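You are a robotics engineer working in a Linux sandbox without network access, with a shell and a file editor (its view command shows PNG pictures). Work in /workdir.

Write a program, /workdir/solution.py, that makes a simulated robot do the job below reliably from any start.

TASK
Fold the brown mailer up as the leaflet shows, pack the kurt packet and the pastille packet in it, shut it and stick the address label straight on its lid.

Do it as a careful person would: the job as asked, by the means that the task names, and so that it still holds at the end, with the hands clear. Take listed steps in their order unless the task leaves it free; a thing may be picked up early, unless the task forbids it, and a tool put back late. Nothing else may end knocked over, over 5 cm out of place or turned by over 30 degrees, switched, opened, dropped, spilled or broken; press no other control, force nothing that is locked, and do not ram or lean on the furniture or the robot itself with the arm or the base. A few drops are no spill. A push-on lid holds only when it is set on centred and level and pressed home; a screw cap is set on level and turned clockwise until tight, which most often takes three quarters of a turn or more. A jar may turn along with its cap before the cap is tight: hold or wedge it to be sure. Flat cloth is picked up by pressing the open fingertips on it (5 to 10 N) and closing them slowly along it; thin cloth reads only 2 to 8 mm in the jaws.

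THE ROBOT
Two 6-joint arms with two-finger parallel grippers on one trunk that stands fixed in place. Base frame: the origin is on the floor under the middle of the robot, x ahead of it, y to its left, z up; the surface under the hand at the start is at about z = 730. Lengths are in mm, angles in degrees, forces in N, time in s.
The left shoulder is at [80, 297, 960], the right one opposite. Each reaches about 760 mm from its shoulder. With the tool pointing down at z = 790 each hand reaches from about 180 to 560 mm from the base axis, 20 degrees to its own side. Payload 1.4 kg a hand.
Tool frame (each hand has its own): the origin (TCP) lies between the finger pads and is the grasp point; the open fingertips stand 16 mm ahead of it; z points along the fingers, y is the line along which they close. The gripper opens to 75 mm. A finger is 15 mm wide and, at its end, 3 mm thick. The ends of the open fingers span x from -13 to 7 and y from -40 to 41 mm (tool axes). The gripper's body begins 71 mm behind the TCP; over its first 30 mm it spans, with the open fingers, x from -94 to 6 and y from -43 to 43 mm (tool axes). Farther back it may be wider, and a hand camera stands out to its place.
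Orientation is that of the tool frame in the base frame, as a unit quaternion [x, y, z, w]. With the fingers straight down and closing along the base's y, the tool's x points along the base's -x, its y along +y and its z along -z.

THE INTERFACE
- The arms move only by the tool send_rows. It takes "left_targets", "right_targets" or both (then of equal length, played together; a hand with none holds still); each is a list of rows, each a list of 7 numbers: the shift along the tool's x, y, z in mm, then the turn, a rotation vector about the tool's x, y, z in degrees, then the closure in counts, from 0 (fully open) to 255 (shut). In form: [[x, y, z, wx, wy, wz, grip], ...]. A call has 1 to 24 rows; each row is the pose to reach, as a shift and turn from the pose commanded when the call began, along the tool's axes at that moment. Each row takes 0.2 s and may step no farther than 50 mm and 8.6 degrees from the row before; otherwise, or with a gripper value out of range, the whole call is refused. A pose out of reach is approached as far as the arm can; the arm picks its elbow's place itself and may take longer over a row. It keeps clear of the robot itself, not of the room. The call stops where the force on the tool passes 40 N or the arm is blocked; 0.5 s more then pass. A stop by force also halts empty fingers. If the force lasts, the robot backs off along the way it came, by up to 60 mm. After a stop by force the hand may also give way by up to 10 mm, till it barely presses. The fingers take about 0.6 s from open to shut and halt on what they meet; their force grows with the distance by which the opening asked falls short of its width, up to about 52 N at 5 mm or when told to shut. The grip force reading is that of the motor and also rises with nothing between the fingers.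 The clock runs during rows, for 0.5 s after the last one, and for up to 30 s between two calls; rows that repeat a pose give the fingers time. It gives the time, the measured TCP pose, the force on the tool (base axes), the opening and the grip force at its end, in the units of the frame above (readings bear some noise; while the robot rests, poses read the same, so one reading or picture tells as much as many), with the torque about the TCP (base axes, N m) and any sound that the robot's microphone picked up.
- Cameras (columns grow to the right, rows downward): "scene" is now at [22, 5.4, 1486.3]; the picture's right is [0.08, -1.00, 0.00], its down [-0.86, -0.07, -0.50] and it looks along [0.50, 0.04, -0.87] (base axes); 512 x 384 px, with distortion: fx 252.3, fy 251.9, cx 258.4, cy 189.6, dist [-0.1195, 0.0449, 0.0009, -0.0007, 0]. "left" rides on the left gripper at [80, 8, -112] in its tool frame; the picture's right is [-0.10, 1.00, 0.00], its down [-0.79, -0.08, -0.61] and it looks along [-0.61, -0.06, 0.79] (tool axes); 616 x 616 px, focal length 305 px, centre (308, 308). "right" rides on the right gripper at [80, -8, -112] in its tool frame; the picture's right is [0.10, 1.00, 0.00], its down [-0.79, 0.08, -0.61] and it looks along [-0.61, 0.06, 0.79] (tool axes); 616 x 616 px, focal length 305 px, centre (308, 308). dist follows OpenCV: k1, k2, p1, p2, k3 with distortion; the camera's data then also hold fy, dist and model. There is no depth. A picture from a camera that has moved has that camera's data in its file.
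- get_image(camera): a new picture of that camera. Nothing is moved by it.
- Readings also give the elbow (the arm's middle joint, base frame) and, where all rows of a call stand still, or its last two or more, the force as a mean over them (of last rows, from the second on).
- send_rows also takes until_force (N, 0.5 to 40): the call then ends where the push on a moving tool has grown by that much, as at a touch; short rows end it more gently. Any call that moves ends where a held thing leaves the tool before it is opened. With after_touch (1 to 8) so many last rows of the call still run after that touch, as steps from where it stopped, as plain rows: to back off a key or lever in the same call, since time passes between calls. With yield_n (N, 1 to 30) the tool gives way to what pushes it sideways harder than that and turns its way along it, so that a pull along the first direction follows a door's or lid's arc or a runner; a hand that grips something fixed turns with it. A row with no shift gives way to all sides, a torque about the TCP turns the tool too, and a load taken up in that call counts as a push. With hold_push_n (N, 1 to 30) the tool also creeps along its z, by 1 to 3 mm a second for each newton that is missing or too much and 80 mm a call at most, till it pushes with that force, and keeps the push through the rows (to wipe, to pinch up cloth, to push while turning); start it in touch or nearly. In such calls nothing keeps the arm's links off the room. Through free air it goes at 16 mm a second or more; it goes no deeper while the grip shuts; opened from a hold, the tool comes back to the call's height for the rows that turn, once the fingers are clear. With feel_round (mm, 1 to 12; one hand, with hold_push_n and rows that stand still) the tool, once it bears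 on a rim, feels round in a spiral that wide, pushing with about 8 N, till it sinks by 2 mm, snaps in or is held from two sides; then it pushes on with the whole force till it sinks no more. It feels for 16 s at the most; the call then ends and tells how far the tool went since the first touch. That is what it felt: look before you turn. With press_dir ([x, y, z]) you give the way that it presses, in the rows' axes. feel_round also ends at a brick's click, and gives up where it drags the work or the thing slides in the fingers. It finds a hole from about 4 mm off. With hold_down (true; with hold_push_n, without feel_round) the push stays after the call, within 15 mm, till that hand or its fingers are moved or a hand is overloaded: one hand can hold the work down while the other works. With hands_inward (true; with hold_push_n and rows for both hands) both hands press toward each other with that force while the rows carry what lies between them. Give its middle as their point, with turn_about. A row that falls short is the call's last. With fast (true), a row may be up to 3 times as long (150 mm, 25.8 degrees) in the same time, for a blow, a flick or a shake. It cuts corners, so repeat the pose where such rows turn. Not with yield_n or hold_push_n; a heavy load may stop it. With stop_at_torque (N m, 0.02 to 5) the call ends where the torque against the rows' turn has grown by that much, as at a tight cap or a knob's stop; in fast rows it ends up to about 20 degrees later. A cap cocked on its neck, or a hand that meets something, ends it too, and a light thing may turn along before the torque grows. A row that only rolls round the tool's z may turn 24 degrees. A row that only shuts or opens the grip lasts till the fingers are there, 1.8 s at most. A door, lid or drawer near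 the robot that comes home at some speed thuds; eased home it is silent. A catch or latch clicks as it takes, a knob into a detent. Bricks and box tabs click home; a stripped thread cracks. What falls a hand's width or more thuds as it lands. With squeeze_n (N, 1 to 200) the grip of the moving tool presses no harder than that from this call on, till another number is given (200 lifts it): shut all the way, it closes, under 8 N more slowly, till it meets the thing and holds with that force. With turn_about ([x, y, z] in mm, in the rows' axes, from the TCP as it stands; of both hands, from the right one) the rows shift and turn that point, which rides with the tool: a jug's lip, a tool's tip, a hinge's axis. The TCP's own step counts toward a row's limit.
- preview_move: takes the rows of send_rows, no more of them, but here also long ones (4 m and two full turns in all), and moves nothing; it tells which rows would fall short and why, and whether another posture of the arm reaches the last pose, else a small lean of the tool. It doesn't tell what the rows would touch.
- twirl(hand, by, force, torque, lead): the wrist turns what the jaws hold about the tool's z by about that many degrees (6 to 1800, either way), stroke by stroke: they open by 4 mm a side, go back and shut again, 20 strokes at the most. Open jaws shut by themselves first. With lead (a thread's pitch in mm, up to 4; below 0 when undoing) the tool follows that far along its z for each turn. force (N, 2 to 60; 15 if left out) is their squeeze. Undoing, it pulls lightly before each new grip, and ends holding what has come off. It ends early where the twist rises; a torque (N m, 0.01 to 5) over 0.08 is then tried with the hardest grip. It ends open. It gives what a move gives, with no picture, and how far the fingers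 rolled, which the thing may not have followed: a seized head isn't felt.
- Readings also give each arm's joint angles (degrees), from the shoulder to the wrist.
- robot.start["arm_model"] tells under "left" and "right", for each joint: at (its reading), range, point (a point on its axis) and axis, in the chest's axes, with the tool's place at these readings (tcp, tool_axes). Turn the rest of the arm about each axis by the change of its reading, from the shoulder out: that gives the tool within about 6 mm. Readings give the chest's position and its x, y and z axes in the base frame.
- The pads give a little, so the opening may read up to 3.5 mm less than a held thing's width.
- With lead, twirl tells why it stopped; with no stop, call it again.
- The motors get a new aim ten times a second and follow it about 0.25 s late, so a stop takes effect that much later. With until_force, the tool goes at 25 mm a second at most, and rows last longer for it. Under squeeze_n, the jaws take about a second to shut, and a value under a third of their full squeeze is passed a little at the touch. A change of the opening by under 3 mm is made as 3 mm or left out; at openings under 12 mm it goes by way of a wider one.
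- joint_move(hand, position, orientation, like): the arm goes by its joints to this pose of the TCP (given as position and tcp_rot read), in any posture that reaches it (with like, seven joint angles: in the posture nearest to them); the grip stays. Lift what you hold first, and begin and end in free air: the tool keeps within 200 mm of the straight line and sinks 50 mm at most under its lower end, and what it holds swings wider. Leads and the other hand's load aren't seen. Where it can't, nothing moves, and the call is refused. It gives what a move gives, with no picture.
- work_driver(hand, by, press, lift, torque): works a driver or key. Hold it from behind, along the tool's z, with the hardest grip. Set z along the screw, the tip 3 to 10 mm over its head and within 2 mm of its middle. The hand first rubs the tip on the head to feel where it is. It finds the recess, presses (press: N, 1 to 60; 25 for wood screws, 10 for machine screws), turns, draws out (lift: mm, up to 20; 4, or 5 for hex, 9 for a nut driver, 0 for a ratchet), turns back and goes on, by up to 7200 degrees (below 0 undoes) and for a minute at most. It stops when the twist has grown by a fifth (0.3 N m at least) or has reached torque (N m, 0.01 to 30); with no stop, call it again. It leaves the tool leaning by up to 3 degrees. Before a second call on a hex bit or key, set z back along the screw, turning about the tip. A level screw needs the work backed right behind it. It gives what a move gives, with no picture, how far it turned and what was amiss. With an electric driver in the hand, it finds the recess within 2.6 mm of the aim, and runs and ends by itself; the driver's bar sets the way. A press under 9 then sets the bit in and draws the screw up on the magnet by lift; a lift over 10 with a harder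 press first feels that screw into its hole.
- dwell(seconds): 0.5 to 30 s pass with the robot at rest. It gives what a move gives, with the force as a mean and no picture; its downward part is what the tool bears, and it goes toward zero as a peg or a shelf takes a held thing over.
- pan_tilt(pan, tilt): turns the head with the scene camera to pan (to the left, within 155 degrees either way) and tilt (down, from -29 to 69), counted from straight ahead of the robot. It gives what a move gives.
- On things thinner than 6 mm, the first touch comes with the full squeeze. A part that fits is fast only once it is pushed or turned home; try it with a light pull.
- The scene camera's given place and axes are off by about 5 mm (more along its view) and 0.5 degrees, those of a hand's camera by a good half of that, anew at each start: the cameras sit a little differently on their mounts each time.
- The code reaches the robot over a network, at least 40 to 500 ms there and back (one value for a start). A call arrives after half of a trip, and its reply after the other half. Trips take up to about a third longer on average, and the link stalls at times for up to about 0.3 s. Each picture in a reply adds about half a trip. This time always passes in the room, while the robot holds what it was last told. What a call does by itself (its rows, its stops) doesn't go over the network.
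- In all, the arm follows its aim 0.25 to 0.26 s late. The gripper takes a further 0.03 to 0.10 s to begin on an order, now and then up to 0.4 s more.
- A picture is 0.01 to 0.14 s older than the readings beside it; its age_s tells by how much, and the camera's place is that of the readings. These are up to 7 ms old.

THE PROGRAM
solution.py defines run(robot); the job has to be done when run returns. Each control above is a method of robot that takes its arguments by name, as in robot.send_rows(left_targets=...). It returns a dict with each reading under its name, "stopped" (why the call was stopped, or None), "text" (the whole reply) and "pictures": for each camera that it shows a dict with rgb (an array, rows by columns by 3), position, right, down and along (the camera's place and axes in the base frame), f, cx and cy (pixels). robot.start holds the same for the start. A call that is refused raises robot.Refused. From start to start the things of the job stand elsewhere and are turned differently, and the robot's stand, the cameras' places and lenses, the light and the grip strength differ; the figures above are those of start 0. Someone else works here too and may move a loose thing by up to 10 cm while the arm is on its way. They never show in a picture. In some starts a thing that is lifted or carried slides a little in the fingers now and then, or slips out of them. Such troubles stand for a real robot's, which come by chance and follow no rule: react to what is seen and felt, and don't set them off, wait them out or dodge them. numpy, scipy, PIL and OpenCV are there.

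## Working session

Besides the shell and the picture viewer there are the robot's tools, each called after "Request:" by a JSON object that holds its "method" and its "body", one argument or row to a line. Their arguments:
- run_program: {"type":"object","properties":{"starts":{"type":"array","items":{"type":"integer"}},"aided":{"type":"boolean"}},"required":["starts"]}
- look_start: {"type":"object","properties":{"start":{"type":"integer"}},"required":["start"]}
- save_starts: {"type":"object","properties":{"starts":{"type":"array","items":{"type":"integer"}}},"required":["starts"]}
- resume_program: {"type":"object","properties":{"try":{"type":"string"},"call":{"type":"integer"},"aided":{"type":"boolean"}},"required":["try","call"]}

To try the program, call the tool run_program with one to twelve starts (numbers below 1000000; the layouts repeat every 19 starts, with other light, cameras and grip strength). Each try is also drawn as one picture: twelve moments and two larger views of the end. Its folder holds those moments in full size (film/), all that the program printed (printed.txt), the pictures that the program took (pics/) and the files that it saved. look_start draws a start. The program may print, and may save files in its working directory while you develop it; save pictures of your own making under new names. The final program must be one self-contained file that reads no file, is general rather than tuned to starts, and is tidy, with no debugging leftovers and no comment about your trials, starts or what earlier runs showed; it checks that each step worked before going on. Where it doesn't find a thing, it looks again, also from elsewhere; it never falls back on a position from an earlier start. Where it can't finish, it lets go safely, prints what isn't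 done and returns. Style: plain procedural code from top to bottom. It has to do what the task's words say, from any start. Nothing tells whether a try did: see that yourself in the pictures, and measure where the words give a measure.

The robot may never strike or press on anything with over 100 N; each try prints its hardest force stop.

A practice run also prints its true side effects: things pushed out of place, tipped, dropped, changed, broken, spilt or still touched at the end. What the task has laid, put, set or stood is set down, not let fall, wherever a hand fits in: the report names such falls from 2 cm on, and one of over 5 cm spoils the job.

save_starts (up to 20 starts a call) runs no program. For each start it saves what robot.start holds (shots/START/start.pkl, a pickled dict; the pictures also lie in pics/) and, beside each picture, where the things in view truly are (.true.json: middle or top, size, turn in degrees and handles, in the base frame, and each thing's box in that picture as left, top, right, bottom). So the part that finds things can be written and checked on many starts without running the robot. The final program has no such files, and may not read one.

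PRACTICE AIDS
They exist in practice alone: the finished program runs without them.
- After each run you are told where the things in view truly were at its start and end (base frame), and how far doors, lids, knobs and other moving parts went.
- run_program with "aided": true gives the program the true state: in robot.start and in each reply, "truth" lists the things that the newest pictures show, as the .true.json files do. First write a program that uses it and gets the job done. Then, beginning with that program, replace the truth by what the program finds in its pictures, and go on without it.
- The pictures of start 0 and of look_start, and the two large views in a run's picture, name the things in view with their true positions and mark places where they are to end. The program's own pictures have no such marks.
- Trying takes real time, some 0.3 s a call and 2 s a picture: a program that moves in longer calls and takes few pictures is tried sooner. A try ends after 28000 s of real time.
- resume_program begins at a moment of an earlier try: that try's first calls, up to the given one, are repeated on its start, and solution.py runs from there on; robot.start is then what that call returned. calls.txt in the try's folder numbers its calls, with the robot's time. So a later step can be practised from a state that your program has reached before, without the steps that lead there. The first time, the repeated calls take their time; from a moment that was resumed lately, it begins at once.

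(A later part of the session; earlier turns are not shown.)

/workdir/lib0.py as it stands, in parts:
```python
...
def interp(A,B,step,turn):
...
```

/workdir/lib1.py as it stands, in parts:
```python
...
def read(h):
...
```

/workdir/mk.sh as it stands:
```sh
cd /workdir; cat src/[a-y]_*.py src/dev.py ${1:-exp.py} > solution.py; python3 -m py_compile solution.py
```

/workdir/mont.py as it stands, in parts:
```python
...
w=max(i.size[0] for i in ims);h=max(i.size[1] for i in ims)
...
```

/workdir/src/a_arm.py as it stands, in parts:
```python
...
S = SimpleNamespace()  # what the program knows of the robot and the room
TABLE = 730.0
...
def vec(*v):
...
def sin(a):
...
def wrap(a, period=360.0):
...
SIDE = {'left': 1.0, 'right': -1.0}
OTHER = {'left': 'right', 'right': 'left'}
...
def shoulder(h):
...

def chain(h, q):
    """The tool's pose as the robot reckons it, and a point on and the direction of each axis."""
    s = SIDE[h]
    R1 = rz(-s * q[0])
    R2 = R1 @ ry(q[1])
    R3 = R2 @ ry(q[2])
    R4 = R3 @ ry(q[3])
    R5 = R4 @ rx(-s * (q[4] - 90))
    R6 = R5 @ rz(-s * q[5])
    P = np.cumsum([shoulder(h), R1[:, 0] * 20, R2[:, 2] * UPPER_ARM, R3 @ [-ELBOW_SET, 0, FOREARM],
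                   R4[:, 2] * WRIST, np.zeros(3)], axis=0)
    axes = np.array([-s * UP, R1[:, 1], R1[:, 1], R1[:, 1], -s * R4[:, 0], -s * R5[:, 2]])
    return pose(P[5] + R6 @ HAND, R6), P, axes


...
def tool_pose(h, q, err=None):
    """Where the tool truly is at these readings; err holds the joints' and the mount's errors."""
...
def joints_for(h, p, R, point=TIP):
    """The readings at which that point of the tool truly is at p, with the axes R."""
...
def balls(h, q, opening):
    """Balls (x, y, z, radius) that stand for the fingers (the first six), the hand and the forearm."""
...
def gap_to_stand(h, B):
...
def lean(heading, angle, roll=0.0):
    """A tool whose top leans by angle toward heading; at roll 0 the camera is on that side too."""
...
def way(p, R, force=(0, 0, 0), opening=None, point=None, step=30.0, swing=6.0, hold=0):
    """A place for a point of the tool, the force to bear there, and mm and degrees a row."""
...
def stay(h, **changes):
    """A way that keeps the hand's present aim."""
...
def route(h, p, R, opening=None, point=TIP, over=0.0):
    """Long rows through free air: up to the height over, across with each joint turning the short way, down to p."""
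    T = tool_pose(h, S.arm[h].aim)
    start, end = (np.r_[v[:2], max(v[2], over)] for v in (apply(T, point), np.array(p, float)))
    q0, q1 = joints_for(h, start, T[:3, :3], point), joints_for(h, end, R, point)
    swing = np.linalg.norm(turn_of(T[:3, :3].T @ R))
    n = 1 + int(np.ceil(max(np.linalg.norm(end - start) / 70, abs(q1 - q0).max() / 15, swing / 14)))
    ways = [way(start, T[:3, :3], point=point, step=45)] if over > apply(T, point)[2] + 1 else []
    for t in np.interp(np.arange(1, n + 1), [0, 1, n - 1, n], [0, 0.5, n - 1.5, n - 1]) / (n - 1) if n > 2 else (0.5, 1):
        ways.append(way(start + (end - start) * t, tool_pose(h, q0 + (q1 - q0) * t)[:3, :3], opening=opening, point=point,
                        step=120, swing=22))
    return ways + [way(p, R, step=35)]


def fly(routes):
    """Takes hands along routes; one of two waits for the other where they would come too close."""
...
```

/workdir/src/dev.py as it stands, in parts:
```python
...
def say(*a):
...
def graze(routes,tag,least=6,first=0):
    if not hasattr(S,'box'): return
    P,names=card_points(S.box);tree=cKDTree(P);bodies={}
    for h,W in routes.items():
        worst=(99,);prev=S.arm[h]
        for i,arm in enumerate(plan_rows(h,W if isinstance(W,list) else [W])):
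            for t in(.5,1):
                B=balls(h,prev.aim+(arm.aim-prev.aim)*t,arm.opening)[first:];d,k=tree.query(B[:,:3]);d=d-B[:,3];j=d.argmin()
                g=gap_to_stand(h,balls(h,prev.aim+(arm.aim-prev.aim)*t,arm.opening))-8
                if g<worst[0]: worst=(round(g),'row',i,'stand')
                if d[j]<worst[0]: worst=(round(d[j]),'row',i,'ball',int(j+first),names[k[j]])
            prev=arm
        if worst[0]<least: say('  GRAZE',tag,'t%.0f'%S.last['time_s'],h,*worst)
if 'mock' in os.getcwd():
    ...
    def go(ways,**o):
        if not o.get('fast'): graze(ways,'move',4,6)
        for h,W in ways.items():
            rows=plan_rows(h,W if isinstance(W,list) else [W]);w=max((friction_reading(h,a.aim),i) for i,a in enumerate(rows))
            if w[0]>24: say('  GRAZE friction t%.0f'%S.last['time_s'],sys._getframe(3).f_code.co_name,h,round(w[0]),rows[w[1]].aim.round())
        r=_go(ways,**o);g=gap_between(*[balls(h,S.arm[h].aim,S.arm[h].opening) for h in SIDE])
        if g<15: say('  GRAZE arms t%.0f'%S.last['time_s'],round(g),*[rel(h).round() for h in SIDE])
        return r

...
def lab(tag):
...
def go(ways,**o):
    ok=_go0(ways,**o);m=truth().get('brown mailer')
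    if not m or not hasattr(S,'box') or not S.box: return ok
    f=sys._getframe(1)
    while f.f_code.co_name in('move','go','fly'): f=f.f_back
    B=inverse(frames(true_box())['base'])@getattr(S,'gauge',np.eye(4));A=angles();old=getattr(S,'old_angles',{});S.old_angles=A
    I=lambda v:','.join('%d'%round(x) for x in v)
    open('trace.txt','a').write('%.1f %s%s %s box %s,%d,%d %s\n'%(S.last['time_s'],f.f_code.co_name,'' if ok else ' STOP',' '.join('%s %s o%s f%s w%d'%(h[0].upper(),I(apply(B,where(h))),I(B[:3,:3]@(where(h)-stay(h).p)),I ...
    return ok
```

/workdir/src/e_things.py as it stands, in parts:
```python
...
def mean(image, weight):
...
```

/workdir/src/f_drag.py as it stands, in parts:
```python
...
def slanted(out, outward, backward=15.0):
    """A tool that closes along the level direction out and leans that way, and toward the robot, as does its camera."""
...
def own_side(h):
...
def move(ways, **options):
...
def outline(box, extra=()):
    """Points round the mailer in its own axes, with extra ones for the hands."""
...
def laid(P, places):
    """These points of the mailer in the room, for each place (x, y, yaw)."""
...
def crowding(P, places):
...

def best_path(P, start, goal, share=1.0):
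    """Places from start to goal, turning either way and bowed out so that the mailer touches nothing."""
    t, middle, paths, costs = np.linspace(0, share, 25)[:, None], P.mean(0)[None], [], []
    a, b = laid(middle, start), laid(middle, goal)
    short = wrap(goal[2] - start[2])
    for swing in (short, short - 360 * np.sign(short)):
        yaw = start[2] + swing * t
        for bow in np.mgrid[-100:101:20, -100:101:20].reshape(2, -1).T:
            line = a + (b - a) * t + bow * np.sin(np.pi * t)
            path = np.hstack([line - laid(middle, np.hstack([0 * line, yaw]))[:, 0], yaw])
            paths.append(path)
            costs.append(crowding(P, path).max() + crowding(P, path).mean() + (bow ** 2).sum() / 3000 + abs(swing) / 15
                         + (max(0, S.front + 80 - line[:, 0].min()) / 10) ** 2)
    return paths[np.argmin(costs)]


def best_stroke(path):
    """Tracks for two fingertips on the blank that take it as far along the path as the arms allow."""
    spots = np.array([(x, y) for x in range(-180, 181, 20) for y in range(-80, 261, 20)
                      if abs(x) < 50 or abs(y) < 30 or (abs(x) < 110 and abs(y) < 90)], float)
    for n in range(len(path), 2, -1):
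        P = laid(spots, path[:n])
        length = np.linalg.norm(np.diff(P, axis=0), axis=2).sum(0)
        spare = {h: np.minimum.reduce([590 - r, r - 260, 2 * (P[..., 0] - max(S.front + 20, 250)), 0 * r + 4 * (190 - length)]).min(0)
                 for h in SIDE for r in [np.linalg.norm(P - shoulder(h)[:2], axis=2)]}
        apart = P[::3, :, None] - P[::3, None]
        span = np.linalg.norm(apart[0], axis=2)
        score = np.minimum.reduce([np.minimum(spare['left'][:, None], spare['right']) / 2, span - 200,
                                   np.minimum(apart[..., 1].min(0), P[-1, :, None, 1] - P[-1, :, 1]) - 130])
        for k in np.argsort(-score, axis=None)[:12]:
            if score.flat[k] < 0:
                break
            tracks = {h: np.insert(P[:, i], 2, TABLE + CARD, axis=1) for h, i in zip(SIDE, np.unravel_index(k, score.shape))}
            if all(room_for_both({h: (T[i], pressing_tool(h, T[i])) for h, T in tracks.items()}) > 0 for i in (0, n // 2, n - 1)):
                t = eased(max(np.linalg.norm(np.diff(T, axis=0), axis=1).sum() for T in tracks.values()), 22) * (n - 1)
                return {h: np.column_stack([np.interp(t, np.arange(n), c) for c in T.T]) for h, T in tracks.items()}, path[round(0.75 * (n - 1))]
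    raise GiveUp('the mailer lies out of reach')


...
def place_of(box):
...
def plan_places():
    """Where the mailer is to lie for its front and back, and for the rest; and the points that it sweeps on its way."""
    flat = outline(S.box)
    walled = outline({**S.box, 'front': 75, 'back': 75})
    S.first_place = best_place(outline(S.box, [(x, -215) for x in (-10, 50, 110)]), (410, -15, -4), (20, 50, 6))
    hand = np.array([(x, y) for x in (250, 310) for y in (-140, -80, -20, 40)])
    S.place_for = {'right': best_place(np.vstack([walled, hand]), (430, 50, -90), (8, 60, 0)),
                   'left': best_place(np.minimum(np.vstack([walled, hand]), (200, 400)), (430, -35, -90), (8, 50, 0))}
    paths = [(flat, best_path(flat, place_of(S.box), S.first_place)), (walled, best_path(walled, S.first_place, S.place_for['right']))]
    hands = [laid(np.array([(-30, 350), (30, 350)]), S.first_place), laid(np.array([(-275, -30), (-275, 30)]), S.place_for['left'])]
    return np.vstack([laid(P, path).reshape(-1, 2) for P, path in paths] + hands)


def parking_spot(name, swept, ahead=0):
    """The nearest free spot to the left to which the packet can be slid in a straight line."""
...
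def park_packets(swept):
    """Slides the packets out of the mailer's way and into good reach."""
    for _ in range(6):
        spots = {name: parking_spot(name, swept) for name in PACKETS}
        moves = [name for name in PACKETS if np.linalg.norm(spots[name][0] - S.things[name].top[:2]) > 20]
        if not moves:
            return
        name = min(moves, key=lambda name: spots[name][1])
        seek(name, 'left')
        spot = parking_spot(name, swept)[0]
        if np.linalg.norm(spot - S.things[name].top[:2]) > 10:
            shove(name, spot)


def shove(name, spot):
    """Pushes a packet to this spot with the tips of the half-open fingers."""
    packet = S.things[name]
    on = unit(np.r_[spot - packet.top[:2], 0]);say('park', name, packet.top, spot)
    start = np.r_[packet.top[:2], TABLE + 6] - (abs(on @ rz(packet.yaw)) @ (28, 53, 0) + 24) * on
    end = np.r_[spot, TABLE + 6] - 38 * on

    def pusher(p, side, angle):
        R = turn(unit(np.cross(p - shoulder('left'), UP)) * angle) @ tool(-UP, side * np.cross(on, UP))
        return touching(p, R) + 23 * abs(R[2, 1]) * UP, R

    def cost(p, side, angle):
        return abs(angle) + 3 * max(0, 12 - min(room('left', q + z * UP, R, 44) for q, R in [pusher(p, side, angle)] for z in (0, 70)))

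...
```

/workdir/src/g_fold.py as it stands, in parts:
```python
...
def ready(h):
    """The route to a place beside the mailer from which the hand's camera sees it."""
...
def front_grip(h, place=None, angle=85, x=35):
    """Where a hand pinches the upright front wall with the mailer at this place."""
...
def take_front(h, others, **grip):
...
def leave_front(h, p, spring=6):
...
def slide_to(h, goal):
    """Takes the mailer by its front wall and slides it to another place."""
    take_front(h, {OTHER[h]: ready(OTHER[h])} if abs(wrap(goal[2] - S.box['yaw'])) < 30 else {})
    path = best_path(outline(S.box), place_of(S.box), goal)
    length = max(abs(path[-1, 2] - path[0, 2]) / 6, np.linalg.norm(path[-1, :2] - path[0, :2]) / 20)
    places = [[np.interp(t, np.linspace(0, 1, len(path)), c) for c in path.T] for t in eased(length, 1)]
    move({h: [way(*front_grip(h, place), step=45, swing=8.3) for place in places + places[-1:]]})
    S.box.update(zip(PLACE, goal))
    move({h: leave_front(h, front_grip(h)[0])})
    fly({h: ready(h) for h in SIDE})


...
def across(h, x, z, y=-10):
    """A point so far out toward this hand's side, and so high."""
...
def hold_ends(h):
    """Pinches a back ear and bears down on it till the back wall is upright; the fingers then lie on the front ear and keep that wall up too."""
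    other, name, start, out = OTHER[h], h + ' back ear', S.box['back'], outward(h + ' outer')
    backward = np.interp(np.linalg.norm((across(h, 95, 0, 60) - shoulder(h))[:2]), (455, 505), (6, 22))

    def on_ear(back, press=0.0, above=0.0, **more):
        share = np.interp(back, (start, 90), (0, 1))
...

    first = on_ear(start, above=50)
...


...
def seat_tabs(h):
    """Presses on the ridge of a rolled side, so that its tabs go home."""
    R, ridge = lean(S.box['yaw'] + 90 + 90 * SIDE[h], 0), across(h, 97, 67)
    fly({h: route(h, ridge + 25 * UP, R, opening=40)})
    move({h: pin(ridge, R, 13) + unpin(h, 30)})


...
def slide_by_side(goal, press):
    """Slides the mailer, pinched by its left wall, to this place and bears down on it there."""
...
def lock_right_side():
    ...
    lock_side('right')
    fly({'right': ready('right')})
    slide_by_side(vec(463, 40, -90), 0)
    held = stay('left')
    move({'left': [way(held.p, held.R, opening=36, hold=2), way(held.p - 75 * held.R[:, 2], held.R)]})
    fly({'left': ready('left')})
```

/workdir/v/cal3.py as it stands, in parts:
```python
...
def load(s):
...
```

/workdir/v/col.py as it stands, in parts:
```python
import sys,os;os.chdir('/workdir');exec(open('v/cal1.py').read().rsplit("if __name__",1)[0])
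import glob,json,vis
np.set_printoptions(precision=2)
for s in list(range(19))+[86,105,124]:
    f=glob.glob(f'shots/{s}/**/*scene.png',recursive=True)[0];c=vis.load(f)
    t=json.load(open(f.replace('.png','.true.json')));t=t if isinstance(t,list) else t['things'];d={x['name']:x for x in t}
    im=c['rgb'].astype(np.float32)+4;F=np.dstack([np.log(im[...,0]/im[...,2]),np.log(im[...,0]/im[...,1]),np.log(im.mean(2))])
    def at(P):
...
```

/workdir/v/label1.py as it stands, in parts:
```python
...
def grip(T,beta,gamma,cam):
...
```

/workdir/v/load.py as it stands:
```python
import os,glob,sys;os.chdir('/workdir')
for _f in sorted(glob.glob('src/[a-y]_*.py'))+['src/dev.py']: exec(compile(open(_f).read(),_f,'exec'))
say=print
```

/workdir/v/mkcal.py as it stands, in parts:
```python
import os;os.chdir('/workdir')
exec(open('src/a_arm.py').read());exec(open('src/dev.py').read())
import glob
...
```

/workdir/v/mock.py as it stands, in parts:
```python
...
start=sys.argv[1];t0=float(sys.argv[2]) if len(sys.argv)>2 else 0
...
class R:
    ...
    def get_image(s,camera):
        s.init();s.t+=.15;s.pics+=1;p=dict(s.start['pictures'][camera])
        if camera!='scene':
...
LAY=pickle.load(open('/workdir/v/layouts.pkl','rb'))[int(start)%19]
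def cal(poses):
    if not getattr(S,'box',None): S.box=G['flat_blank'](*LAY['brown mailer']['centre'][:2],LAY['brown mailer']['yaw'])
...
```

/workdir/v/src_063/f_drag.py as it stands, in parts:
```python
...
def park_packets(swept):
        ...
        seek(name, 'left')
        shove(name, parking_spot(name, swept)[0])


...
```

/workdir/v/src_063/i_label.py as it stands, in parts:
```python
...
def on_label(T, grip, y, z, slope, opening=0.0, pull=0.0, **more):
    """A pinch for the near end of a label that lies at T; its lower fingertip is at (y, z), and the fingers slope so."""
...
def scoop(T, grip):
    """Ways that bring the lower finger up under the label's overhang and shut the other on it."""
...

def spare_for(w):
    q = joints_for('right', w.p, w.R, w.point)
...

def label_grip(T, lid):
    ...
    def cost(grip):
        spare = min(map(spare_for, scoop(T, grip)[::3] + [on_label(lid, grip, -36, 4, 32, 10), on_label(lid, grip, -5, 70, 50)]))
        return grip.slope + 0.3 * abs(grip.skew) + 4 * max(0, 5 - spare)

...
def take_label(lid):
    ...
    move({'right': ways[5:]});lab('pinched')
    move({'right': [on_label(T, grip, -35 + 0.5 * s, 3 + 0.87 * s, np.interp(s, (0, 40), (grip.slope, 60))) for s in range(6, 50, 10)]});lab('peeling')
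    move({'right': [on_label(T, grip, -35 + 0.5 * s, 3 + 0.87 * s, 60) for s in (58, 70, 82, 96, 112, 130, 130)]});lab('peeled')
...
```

```bash
cd /workdir; python3 - <<'E'
import re
f='src/dev.py';s=open(f).read()
s=s.replace("""        if worst[0]<least: say('  GRAZE',tag,'t%.0f'%S.last['time_s'],h,*worst)""","""        f=sys._getframe(1)
        while f.f_code.co_name in('move','go','fly'): f=f.f_back
        if worst[0]<least: say('  GRAZE',tag,'t%.0f'%S.last['time_s'],h,f.f_code.co_name,place_of(S.box),*worst)""")
s=s.replace("""            if w[0]>24: say('  GRAZE friction t%.0f'%S.last['time_s'],sys._getframe(3).f_code.co_name,h,round(w[0]),rows[w[1]].aim.round())""","""            f=sys._getframe(1)
            while f.f_code.co_name in('move','go','fly'): f=f.f_back
            if w[0]>24: say('  GRAZE friction t%.0f'%S.last['time_s'],'fly' if o.get('fast') else 'move',h,round(w[0]),rows[w[1]].aim.round(),f.f_code.co_name)""")
open(f,'w').write(s)
E
sh mk.sh; cat > mocks.sh <<'E'
cd /workdir; for s in $*; do echo $s; done | xargs -P2 -I{} sh -c 'N=400 python3 v/mock.py {} > /tmp/mock_{}.txt 2>&1'
for s in $*; do echo "== $s $(grep -a places /tmp/mock_start$s/log.txt | sed 's/array//g')"; awk '/GAVE|arms|stand$|Error|File/ || (/friction/ && $6>36 && $4=="move")' /tmp/mock_$s.txt | head -10; done
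E
sh mocks.sh 6 4 1 8 9 14 15; python3 mont.py /tmp/m.jpg 3 1 shots/14/pics/*scene.png shots/13/pics/*scene.png shots/10/pics/*scene.png shots/4/pics/*scene.png shots/5/pics/*scene.png shots/2/pics/*scene.png
```

```text
== 6 places [390. -40.  -4.] {'right': ([422.,  50., -90.]), 'left': ([430., -35., -90.])}
  GRAZE move t193 left slide_to [389.5 -39.5  -3.8] -32 row 4 stand
== 4 places [400.   85.    3.5] {'right': ([430.,  50., -90.]), 'left': ([430., -35., -90.])}
  GRAZE friction t40 move left 41 [ -1.  70.  40.  49.  91. -20.] shove
  GRAZE fly t49 right drag [339.  92. -81.] -18 row 3 stand
  GRAZE move t166 left slide_to [396.1  87.2   1.3] -32 row 5 stand
== 1 places [410. -15.  -4.] {'right': ([430.,  80., -90.]), 'left': ([430. , -22.5, -90. ])}
  GRAZE fly t44 right drag [ 367.   29. -131.] -11 row 3 stand
== 8 places [410. -15.  -4.] {'right': ([430.,  50., -90.]), 'left': ([430., -35., -90.])}
  GRAZE move t370 left shove [463.  40. -90.] -16 row 1 stand
== 9 places [410. -15.  -4.] {'right': ([430.,  50., -90.]), 'left': ([430., -35., -90.])}
  GRAZE friction t39 move left 52 [ 14.  78.  34.  21.  93. -43.] shove
  GRAZE friction t484 move right 3824 [-30.  80.  13.  96.  53.  20.] take_label
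  GRAZE friction t486 move right 3892 [-26.  73.  13. 100.  52.  24.] take_label
== 14 places [ 360.  -115.     3.5] {'right': ([430.,  50., -90.]), 'left': ([ 426., -135.,  -90.])}
  GRAZE fly t103 left cal [ 357.4 -113.9    3.1] 2 row 3 stand
  GRAZE friction t156 move left 42 [ 54.  48.  40.  84. 109.  55.] stand_lid_up
  GRAZE fly t182 left take_front [ 357.4 -113.9    3.1] 1 row 5 stand
  GRAZE move t184 left take_front [ 357.4 -113.9    3.1] 0 row 0 stand
  GRAZE friction t184 move left 3476 [ 64.  78.  13.  78. 111.  65.] take_front
  GRAZE move t186 left slide_to [ 357.4 -113.9    3.1] -32 row 3 stand
  GRAZE friction t186 move left 90 [ 64.  75.  26.  68. 111.  65.] slide_to
  GRAZE friction t327 move left 3721 [ 47.  73.  13.  93.  90. -43.] seat_tabs
== 15 places [410. -15.  -4.] {'right': ([430.,  50., -90.]), 'left': ([430., -35., -90.])}
  GRAZE move t354 left shove [463.  40. -90.] -8 row 2 stand
```

View /tmp/m.jpg

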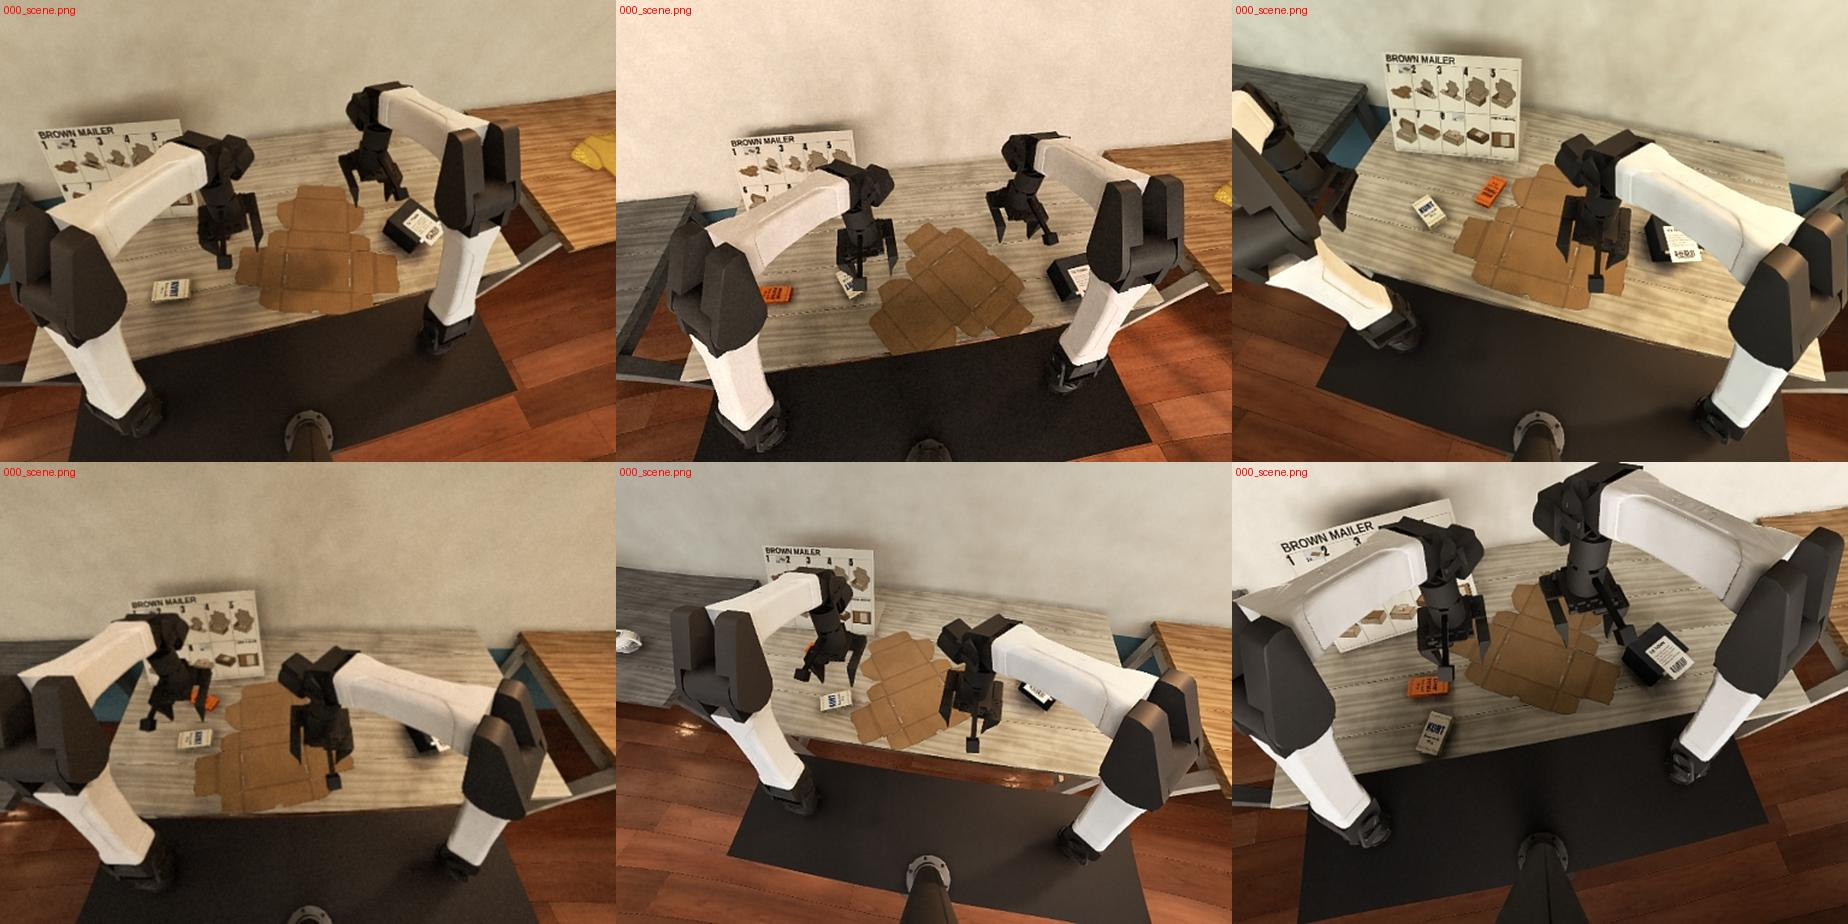

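```bash
cd /workdir; ls; ls runs | tail -3; for d in runs/063*/*/; do echo $d $(grep -a places $d/log.txt $d/*/log.txt 2>/dev/null | sed 's/array//g;s/.*places//'); done; cat lg.sh; ls runs/063*/*/ | head -40
```

```text
__pycache__
ck
exp.py
exp_steps.py
exp_sweep.py
exp_trial.py
geo.py
kin.py
lg.sh
lib0.py
lib1.py
mk.sh
mocks.sh
mont.py
pics
plot.py
runs
shots
solution.py
src
start0
v
vis.py
063_start204
063_start205
063_start207
runs/063_start190/film/
runs/063_start190/pics/
runs/063_start191/film/
runs/063_start191/pics/
runs/063_start192/film/
runs/063_start192/pics/
runs/063_start196/film/
runs/063_start196/pics/
runs/063_start197/film/
runs/063_start197/pics/
runs/063_start198/film/
runs/063_start198/pics/
runs/063_start199/film/
runs/063_start199/pics/
runs/063_start202/film/
runs/063_start202/pics/
runs/063_start203/film/
runs/063_start203/pics/
runs/063_start204/film/
runs/063_start204/pics/
runs/063_start205/film/
runs/063_start205/pics/
runs/063_start207/film/
runs/063_start207/pics/
cut -c1-${2:-190} $(ls -d runs/*start$1 | tail -1)/log.txt | sed 's/  */ /g; s/\[ /[/g'
runs/063_start190/film/:
00_0s.png
01_17s.png
02_48s.png
03_69s.png
04_88s.png
05_100s.png
06_128s.png
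07_152s.png
08_181s.png
09_203s.png
10_231s.png
11_253s.png

runs/063_start190/pics/:
000_left.json
000_left.png
000_right.json
000_right.png
000_scene.json
000_scene.png
002_scene.json
002_scene.png
004_left.json
004_left.png
005_right.json
005_right.png
008_left.json
008_left.png
009_right.json
009_right.png
011_left.json
011_left.png
012_right.json
012_right.png
015_left.json
015_left.png
016_right.json
016_right.png
018_left.json
```

```bash
cd /workdir; for d in runs/063*; do echo $d $(grep -a places $d/log.txt | sed 's/array//g;s/.*places//'); done; cat v/th5.py | head -30; ls runs/063_start204/pics | grep scene.png | head -4; ls runs/063_start204
```

```text
runs/063_start190 [410. -15. -4.] {'right': ([430., 50., -90.]), 'left': ([430., -35., -90.])}
runs/063_start191 [410. -15. -4.] {'right': ([430., 80., -90.]), 'left': ([430. , -22.5, -90. ])}
runs/063_start192 [400. -27.5 -4. ] {'right': ([430., 50., -90.]), 'left': ([430., -35., -90.])}
runs/063_start196 [410. -15. -4.] {'right': ([430., 50., -90.]), 'left': ([430., -35., -90.])}
runs/063_start197 [410. -15. -4.] {'right': ([430., 80., -90.]), 'left': ([430., -35., -90.])}
runs/063_start198 [410. -40. -4.] {'right': ([430., 50., -90.]), 'left': ([430., -35., -90.])}
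runs/063_start199 [410. -15. -4.] {'right': ([430., 50., -90.]), 'left': ([430., -35., -90.])}
runs/063_start202 [410. -2.5 -4. ] {'right': ([430., 95., -90.]), 'left': ([430., -10., -90.])}
runs/063_start203 [410. -15. -4.] {'right': ([430., 50., -90.]), 'left': ([430., -35., -90.])}
runs/063_start204 [410. -15. -4.] {'right': ([430., 50., -90.]), 'left': ([430., -35., -90.])}
runs/063_start205 [400. -27.5 -4. ] {'right': ([430., 50., -90.]), 'left': ([430., -35., -90.])}
runs/063_start207 [410. -40. -4.] {'right': ([430., 50., -90.]), 'left': ([430., -35., -90.])}
exec(open('v/load.py').read())
import json,pickle
from PIL import Image
L=pickle.load(open('v/layouts.pkl','rb'))
def load_view(f):
    j=json.load(open(f[:-4]+'.json'));name=f.split('_')[-1][:-4]
    rgb=np.array(Image.open(f).convert('RGB'));soft=cv2.GaussianBlur(rgb.astype(np.float32),(0,0),0.5 if name=='scene' else 0.8)+4
    j=j.get('camera',j)
    return SimpleNamespace(name='scene',real=name,rgb=rgb,given=given_pose({k:np.array(j[k]) for k in('position','right','down','along')}),dist=j.get('dist'),focal=vec(j['f'],j.get('fy',j['f'])),centre=vec(j['cx'],j['cy'])-.5,red=np.log(soft[...,0]/soft[...,2]),light=np.log(soft.mean(2)),hidden=np.zeros(rgb.shape[:2],bool))
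S.err={'scene':np.zeros(6)}
if __name__=='__main__':
  for d in sorted(glob.glob('runs/063*')):
    v=load_view(d+'/pics/002_scene.png');s=int(d.split('start')[1]);row=[]
    for name in LOOKS:
        t=L[s%19][name.replace('label','address label')];z=TABLE+LOOKS[name].height;reach=LOOKS[name].reach
        xs,ys=(np.arange(-reach-20,reach+20,1.0)+c for c in t['centre'][:2]);keep=LOOKS[name].tint
        a,f=match_print(v,name,z,xs,ys,t['yaw']+np.arange(-4,5,2.));LOOKS[name].tint=(-9,9);b,f2=match_print(v,name,z,xs,ys,t['yaw']+np.arange(-4,5,2.));LOOKS[name].tint=keep
        P=laid(np.mgrid[-15:16:5,-40:41:5].reshape(2,-1).T,np.r_[f2.top[:2],f2.yaw]);red=sample(v.red,pixels(v,camera_pose(v),np.insert(P,2,z,axis=1)))-table_colour(v)[0]
        row.append('%s %.2f/%.2f red %.2f..%.2f'%(name[:4],a,b,*np.percentile(red,[5,60])))
    print(s,'table %.2f'%table_colour(v)[0],*row)
000_scene.png
002_scene.png
049_scene.png
055_scene.png
calls.txt
film
film.png
log.txt
look01.jpg
look01.pkl
look02.jpg
look02.pkl
look03.jpg
look03.pkl
look04.jpg
look04.pkl
look05.jpg
look05.pkl
look06.jpg
look06.pkl
look07.jpg
look07.pkl
look08.jpg
look08.pkl
pics
printed.txt
solution.py
```

```bash
cd /workdir; python3 - <<'E'
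import pickle
L=pickle.load(open('v/layouts.pkl','rb'))
print(L[0].keys())
for k in range(19):
    print(k,[ (n,v.get('centre'),v.get('yaw'),v.get('size'),v.get('tilt')) for n,v in L[k].items() if 'leaf' in n or 'feeder' in n])
E
python3 mont.py /tmp/m.jpg 3 1 runs/063_start{192,198,207,205,196,204}/pics/002_scene.png
```

```text
dict_keys(['brown mailer', 'kurt packet', 'brown mailer inside', 'pastille packet', 'address label', 'brown mailer right wall top', 'brown mailer right inner wall', 'brown mailer right outer wall', 'brown mailer right front ear', 'brown mailer left front ear', 'brown mailer front wall', 'brown mailer right back ear', 'brown mailer left outer wall', 'brown mailer left wall top', 'brown mailer left inner wall', 'brown mailer back wall'])
0 []
1 []
2 [('label feeder', [354.0, -376.0, 767.0], -61.0, [120.0, 118.0, 75.0], 0)]
3 [('label feeder', [437.0, -367.0, 767.0], -104.0, [120.0, 118.0, 75.0], 0)]
4 []
5 []
6 []
7 [('label feeder', [346.0, -327.0, 767.0], -108.0, [120.0, 118.0, 75.0], 0)]
8 []
9 []
10 [('label feeder', [470.0, -237.0, 767.0], -73.0, [120.0, 118.0, 75.0], 0)]
11 [('label feeder', [341.0, -375.0, 767.0], -55.0, [120.0, 118.0, 75.0], 0)]
12 []
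13 []
14 [('label feeder', [386.0, -421.0, 767.0], -60.0, [120.0, 118.0, 75.0], 0)]
15 []
16 [('label feeder', [333.0, -395.0, 767.0], -74.0, [120.0, 118.0, 75.0], 0)]
17 []
18 []
```

View /tmp/m.jpg

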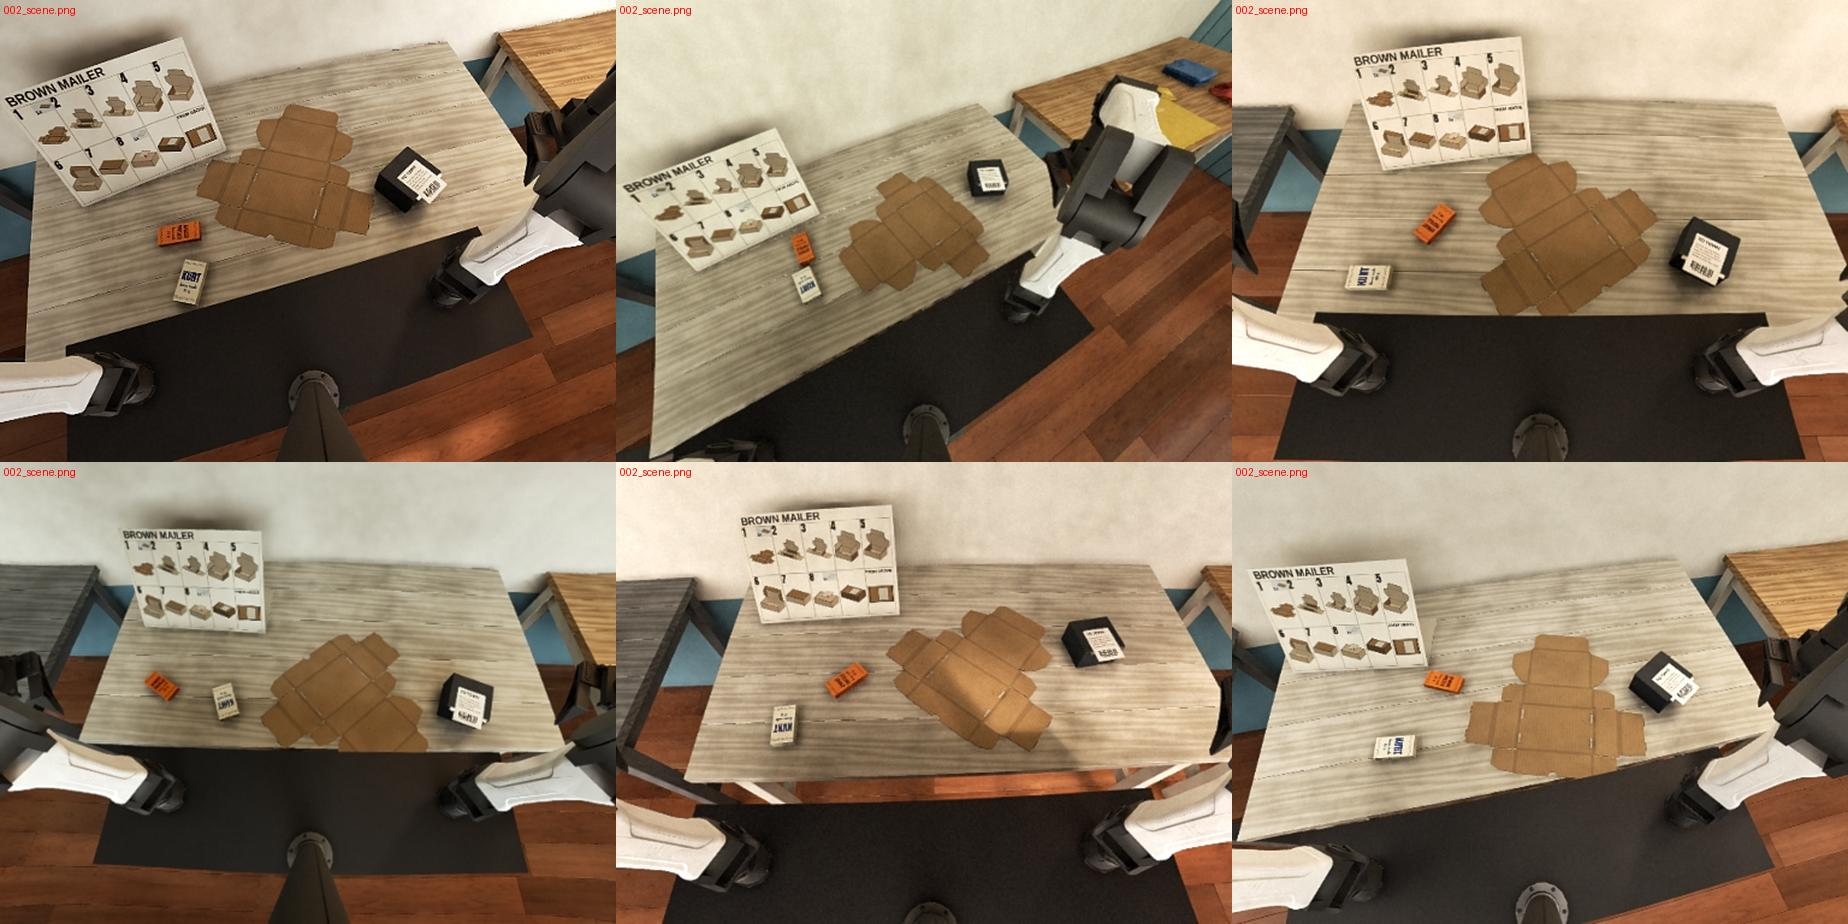

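```bash
cd /workdir; cat > ed.py <<'E'
def sub(f,a,b,n=1):
    s=open(f).read();assert s.count(a)>=1,('missing',f,a[:60]);assert n!=1 or s.count(a)==1,('many',f,a[:60]);open(f,'w').write(s.replace(a,b))
def cut(f,a,b,new):
    s=open(f).read();i=s.index(a);j=s.index(b,i+1) if b else len(s);open(f,'w').write(s[:i]+new+s[j:])
E
python3 - <<'E'
from ed import *
f='src/f_drag.py'
cut(f,'def best_path','def best_stroke','''def best_path(P, start, goal, share=1.0, held=False):
    """Places from start to goal, bowed out so that the mailer touches nothing; unless it is held, it may turn either way."""
    t, middle, paths, costs = np.linspace(0, share, 25)[:, None], P.mean(0)[None], [], []
    a, b = laid(middle, start), laid(middle, goal)
    short = wrap(goal[2] - start[2])
    for swing in (short, short - 360 * np.sign(short))[:1 if held else 2]:
        yaw = start[2] + swing * t
        for bow in (np.mgrid[-10:11:10, -20:61:20] if held else np.mgrid[-100:101:20, -100:101:20]).reshape(2, -1).T:
            line = a + (b - a) * t + bow * np.sin(np.pi * t)
            path = np.hstack([line - laid(middle, np.hstack([0 * line, yaw]))[:, 0], yaw])
            paths.append(path)
            costs.append(crowding(P, path).max() + crowding(P, path).mean() + (bow ** 2).sum() / 3000 + abs(swing) / 15
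                         + (max(0, S.front + 80 - line[:, 0].min()) / 10) ** 2)
    return paths[np.argmin(costs)]


''')
sub(f,"best_path(walled, S.first_place, S.place_for['right']))","best_path(walled, S.first_place, S.place_for['right'], held=True))")
sub(f,"""        spot = parking_spot(name, swept)[0]
        if np.linalg.norm(spot - S.things[name].top[:2]) > 10:
            shove(name, spot)
""","""        shove(name, parking_spot(name, swept)[0])
""")
sub(f,"""    packet = S.things[name]
    on = unit""","""    packet = S.things[name]
    if np.linalg.norm(spot - packet.top[:2]) < 10:
        return
    on = unit""")
f='src/g_fold.py'
sub(f,"""    take_front(h, {OTHER[h]: ready(OTHER[h])} if abs(wrap(goal[2] - S.box['yaw'])) < 30 else {})
    path = best_path(outline(S.box), place_of(S.box), goal)""","""    take_front(h, {OTHER[h]: ready(OTHER[h])} if abs(wrap(goal[2] - S.box['yaw'])) < 30 else {}, angle=90, x=55)
    path = best_path(outline(S.box), place_of(S.box), goal, held=True)""")
sub(f,"way(*front_grip(h, place), step=45, swing=8.3)","way(*front_grip(h, place, 90, 55), step=45, swing=8.3)")
sub(f,"move({h: leave_front(h, front_grip(h)[0])})","move({h: leave_front(h, stay(h).p, 9)})")
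sub(f,"""    R, ridge = lean(S.box['yaw'] + 90 + 90 * SIDE[h], 0), across(h, 97, 67)
""","""    ridge = across(h, 101, 66)
    R = lean(S.box['yaw'] + 90 + 90 * SIDE[h], np.interp(reach_to(h, ridge), (450, 530), (0, 24)))
""")
sub(f,"np.interp(np.linalg.norm((across(h, 95, 0, 60) - shoulder(h))[:2]), (455, 505), (6, 22))","np.interp(reach_to(h, across(h, 95, 0, 60)), (455, 505), (6, 22))")
sub(f,"""    fly({'left': ready('left')})""","""    fly({h: ready(h) for h in SIDE})""")
sub(f,"""    fly({'right': ready('right')})
    slide_by_side(vec(463, 40, -90), 0)""","""    fly({'right': route('right', vec(410, -170, TABLE + 160), slanted(own_side('right'), 20, 5), over=TABLE + 130)})
    slide_by_side(vec(463, 40, -90), 0)""")
f='src/a_arm.py'
sub(f,"def chain(h, q):","""def reach_to(h, p):
    return np.linalg.norm((p - shoulder(h))[:2])


def chain(h, q):""")
sub(f,"""        ways.append(way(start + (end - start) * t, tool_pose(h, q0 + (q1 - q0) * t)[:3, :3], opening=opening, point=point,
                        step=120, swing=22))
""","""        place, axes = start + (end - start) * t, tool_pose(h, q0 + (q1 - q0) * t)[:3, :3]
        place[0] += max(0, 25 - gap_to_stand(h, balls(h, joints_for(h, place, axes, point), 75))) * (t < 1)
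        ways.append(way(place, axes, opening=opening, point=point, step=120, swing=22))
""")
f='src/i_label.py'
sub(f,"scoop(T, grip)[::3] + [","scoop(T, grip)[::3] + peel(T, grip)[::4] + [")
sub(f,"def spare_for","""def peel(T, grip):
    return [on_label(T, grip, -35 + 0.5 * s, 3 + 0.87 * s, np.interp(s, (0, 40), (grip.slope, 60))) for s in (6, 16, 26, 36, 46, 58, 70, 82, 96, 112, 130, 130, 130)]


def spare_for""")
cut(f,"    move({'right': [on_label(T, grip, -35 + 0.5 * s","    return grip","    move({'right': peel(T, grip)});lab('peeled')\n")
f='v/mock.py'
sub(f,"def cal(poses):","""import glob,json
from PIL import Image
OV=[f for f in sorted(glob.glob('/workdir/runs/06[3-9]_start*/pics/002_scene.png')) if int(f.split('start')[1].split('/')[0])%19==int(start)%19]
def overview_picture():
    j=json.load(open(OV[-1][:-4]+'.json'));j=j.get('camera',j);return {**{k:np.array(v) if isinstance(v,list) else v for k,v in j.items()},'rgb':np.array(Image.open(OV[-1]).convert('RGB'))}
def cal(poses):""")
sub(f,"p=dict(s.start['pictures'][camera])","p=overview_picture() if OV and camera=='scene' else dict(s.start['pictures'][camera])")
E
sh mk.sh; sh mocks.sh 0 1 2 6 7 8 9 10 12 13 14 15 17; grep -a "park" /tmp/mock_start{8,15,13}/log.txt
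```

```text
== 0 places [410. -15.  -4.] {'right': ([430.,  50., -90.]), 'left': ([430., -35., -90.])}
  GRAZE friction t26 move left 58 [-25.  69.  32.  63.  90.  11.] shove
== 1 places [410.   -2.5  -4. ] {'right': ([430.,  80., -90.]), 'left': ([430. , -22.5, -90. ])}
  GRAZE move t366 left shove [463.  40. -90.] -22 row 2 stand
== 2 places [400.  -27.5  -4. ] {'right': ([430.,  50., -90.]), 'left': ([430., -35., -90.])}
== 6 places [410. -15.  -4.] {'right': ([430.,  50., -90.]), 'left': ([430., -35., -90.])}
== 7 places [410. -15.  -4.] {'right': ([430.,  80., -90.]), 'left': ([430. , -22.5, -90. ])}
== 8 places [400. -40.  -4.] {'right': ([430.,  50., -90.]), 'left': ([430., -35., -90.])}
  GRAZE move t369 left shove [463.  40. -90.] -15 row 2 stand
== 9 places [410. -15.  -4.] {'right': ([430.,  50., -90.]), 'left': ([430., -35., -90.])}
  GRAZE friction t41 move left 3576 [ 11.  83.  13.  82.  90. -28.] shove
  GRAZE friction t495 move right 79 [-25.  62.  27.  81.  60.  35.] take_label
== 10 places [410.  85.  -4.] {'right': ([430., 170., -90.]), 'left': ([430. ,  52.5, -90. ])}
  GRAZE friction t335 move right 60 [ 51.  75.  31.  68. 115.  47.] drop_tabs
== 12 places [410.  10.  -4.] {'right': ([430., 110., -90.]), 'left': ([430., -10., -90.])}
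== 13 places [410. -15.  -4.] {'right': ([430.,  50., -90.]), 'left': ([430., -35., -90.])}
== 14 places [410. -15.  -4.] {'right': ([430.,  50., -90.]), 'left': ([430., -35., -90.])}
== 15 places [400. -15.  -4.] {'right': ([430.,  50., -90.]), 'left': ([430., -35., -90.])}
  GRAZE move t364 left shove [463.  40. -90.] -20 row 1 stand
== 17 places [410. -40.  -4.] {'right': ([430.,  50., -90.]), 'left': ([430., -35., -90.])}
/tmp/mock_start8/log.txt:park pastille packet [546. 114. 748.] [550. 310.]
/tmp/mock_start8/log.txt:park kurt packet [418. 138. 751.] [290. 320.]
/tmp/mock_start8/log.txt:park kurt packet [290. 320. 751.] [380. 320.]
/tmp/mock_start15/log.txt:park kurt packet [325. 248. 751.] [290. 350.]
/tmp/mock_start15/log.txt:park kurt packet [290. 350. 751.] [380. 330.]
/tmp/mock_start13/log.txt:park kurt packet [415. 165. 751.] [290. 340.]
/tmp/mock_start13/log.txt:park kurt packet [290. 340. 751.] [370. 530.]
```

```bash
cd /workdir; grep -a "park" /tmp/mock_start{9,0,1}/log.txt; python3 - <<'E'
import pickle
L=pickle.load(open('v/layouts.pkl','rb'))
for k in range(19):
    print(k,*['%s %s %s'%(n[:4],[int(x) for x in L[k][n]['centre'][:2]],L[k][n]['yaw']) for n in('kurt packet','pastille packet','address label') if n in L[k]])
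E
```

```text
/tmp/mock_start9/log.txt:park kurt packet [446. 298. 751.] [440. 410.]
/tmp/mock_start9/log.txt:park pastille packet [685. 240. 748.] [550. 350.]
/tmp/mock_start0/log.txt:park kurt packet [549. 519. 751.] [510. 490.]
/tmp/mock_start1/log.txt:park kurt packet [306. 308. 751.] [290. 350.]
/tmp/mock_start1/log.txt:park pastille packet [486. 340. 748.] [510. 410.]
/tmp/mock_start1/log.txt:park kurt packet [290. 350. 751.] [380. 350.]
0 kurt [549, 519] 119.0 past [305, 373] 162.0 addr [431, -371] -67.0
1 kurt [306, 308] -124.0 past [486, 340] -49.0 addr [361, -331] -74.0
2 kurt [258, 208] -116.0 past [389, 219] 174.0 addr [325, -392] -61.0
3 kurt [394, 370] 1.0 past [515, 479] -69.0 addr [405, -359] -104.0
4 kurt [417, 338] -174.0 past [569, 345] -27.0 addr [384, -403] -77.0
5 kurt [376, 366] 24.0 past [571, 498] 169.0 addr [495, -280] -128.0
6 kurt [380, 340] 95.0 past [507, 196] 40.0 addr [553, -481] -81.0
7 kurt [331, 389] 134.0 past [338, 219] -111.0 addr [314, -317] -108.0
8 kurt [418, 138] 93.0 past [546, 114] 90.0 addr [448, -530] -114.0
9 kurt [446, 298] -68.0 past [685, 240] 7.0 addr [534, -424] -60.0
10 kurt [402, 444] -34.0 past [514, 293] 78.0 addr [439, -247] -73.0
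11 kurt [328, 293] -153.0 past [469, 277] 4.0 addr [314, -393] -55.0
12 kurt [365, 518] 108.0 past [348, 385] -83.0 addr [418, -325] -64.0
13 kurt [415, 165] 116.0 past [408, 401] 174.0 addr [277, -508] -86.0
14 kurt [355, 296] 173.0 past [527, 162] 154.0 addr [358, -437] -60.0
15 kurt [325, 248] 111.0 past [374, 454] -32.0 addr [295, -416] -111.0
16 kurt [562, 293] 125.0 past [414, 303] -20.0 addr [301, -404] -74.0
17 kurt [273, 404] 1.0 past [418, 266] 55.0 addr [298, -365] -120.0
18 kurt [291, 396] -94.0 past [337, 253] 94.0 addr [480, -373] -71.0
```

```bash
cd /workdir; awk '/^def shove/,/^def get_ready/' v/src_063/f_drag.py; grep -a -E "park|found" runs/063_start*/log.txt | cut -c5-170 | sed 's/  */ /g' | head -60
```

```text
def shove(name, spot):
    start = S.things[name].top
    goal = np.r_[spot, start[2]];say('park', name, start, goal)
    drag({'left': start + eased(np.linalg.norm(goal - start), 25)[:, None] * (goal - start)}, 5)
    S.things[name].top = goal
    seek(name, 'left')


def get_ready():
/063_start190/log.txt:park kurt packet [546. 519. 751.] [510. 490. 751.]
/063_start191/log.txt:park kurt packet [302. 307. 751.] [290. 350. 751.]
/063_start191/log.txt:park pastille packet [487. 337. 748.] [520. 390. 748.]
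/063_start192/log.txt:park kurt packet [126. 99. 751.] [290. 340. 751.]
/063_start192/log.txt:GAVE UP the kurt packet was not found 54.5 None
/063_start196/log.txt:park kurt packet [374. 337. 751.] [330. 370. 751.]
/063_start196/log.txt:park pastille packet [502. 197. 748.] [550. 350. 748.]
/063_start197/log.txt:park pastille packet [336. 223. 748.] [460. 410. 748.]
/063_start198/log.txt:park pastille packet [541. 115. 748.] [550. 320. 748.]
/063_start198/log.txt:park pastille packet [542. 118. 748.] [550. 320. 748.]
/063_start198/log.txt:park pastille packet [542. 124. 748.] [550. 320. 748.]
/063_start198/log.txt:park pastille packet [542. 128. 748.] [550. 320. 748.]
/063_start198/log.txt:park pastille packet [542. 131. 748.] [550. 320. 748.]
/063_start198/log.txt:park pastille packet [543. 137. 748.] [550. 320. 748.]
/063_start199/log.txt:park kurt packet [437. 300. 751.] [440. 410. 751.]
/063_start199/log.txt:park pastille packet [678. 243. 748.] [550. 340. 748.]
/063_start199/log.txt:park pastille packet [662. 260. 748.] [550. 340. 748.]
/063_start199/log.txt:park pastille packet [564. 332. 748.] [550. 340. 748.]
/063_start199/log.txt:found anew [431.1 -21.7 18.9]
/063_start202/log.txt:GAVE UP the pastille packet was not found 45.7 None
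/063_start203/log.txt:park pastille packet [396. 400. 748.] [400. 420. 748.]
/063_start203/log.txt:park kurt packet [412. 170. 751.] [290. 340. 751.]
/063_start203/log.txt:park kurt packet [294. 340. 751.] [370. 300. 751.]
/063_start203/log.txt:park kurt packet [376. 306. 751.] [376. 306. 751.]
/063_start203/log.txt:park kurt packet [377. 306. 751.] [377. 306. 751.]
/063_start204/log.txt:park kurt packet [347. 298. 751.] [320. 360. 751.]
/063_start204/log.txt:park pastille packet [523. 163. 748.] [530. 380. 748.]
/063_start205/log.txt:park kurt packet [319. 248. 751.] [290. 340. 751.]
/063_start205/log.txt:park kurt packet [376. 312. 751.] [310. 350. 751.]
/063_start205/log.txt:park kurt packet [313. 350. 751.] [380. 330. 751.]
/063_start207/log.txt:park pastille packet [409. 273. 748.] [420. 390. 748.]
```

```bash
cd /workdir; python3 mont.py /tmp/m.jpg 2 1.2 runs/063_start{199,190}/pics/002_scene.png
```

```text
(no output)
```

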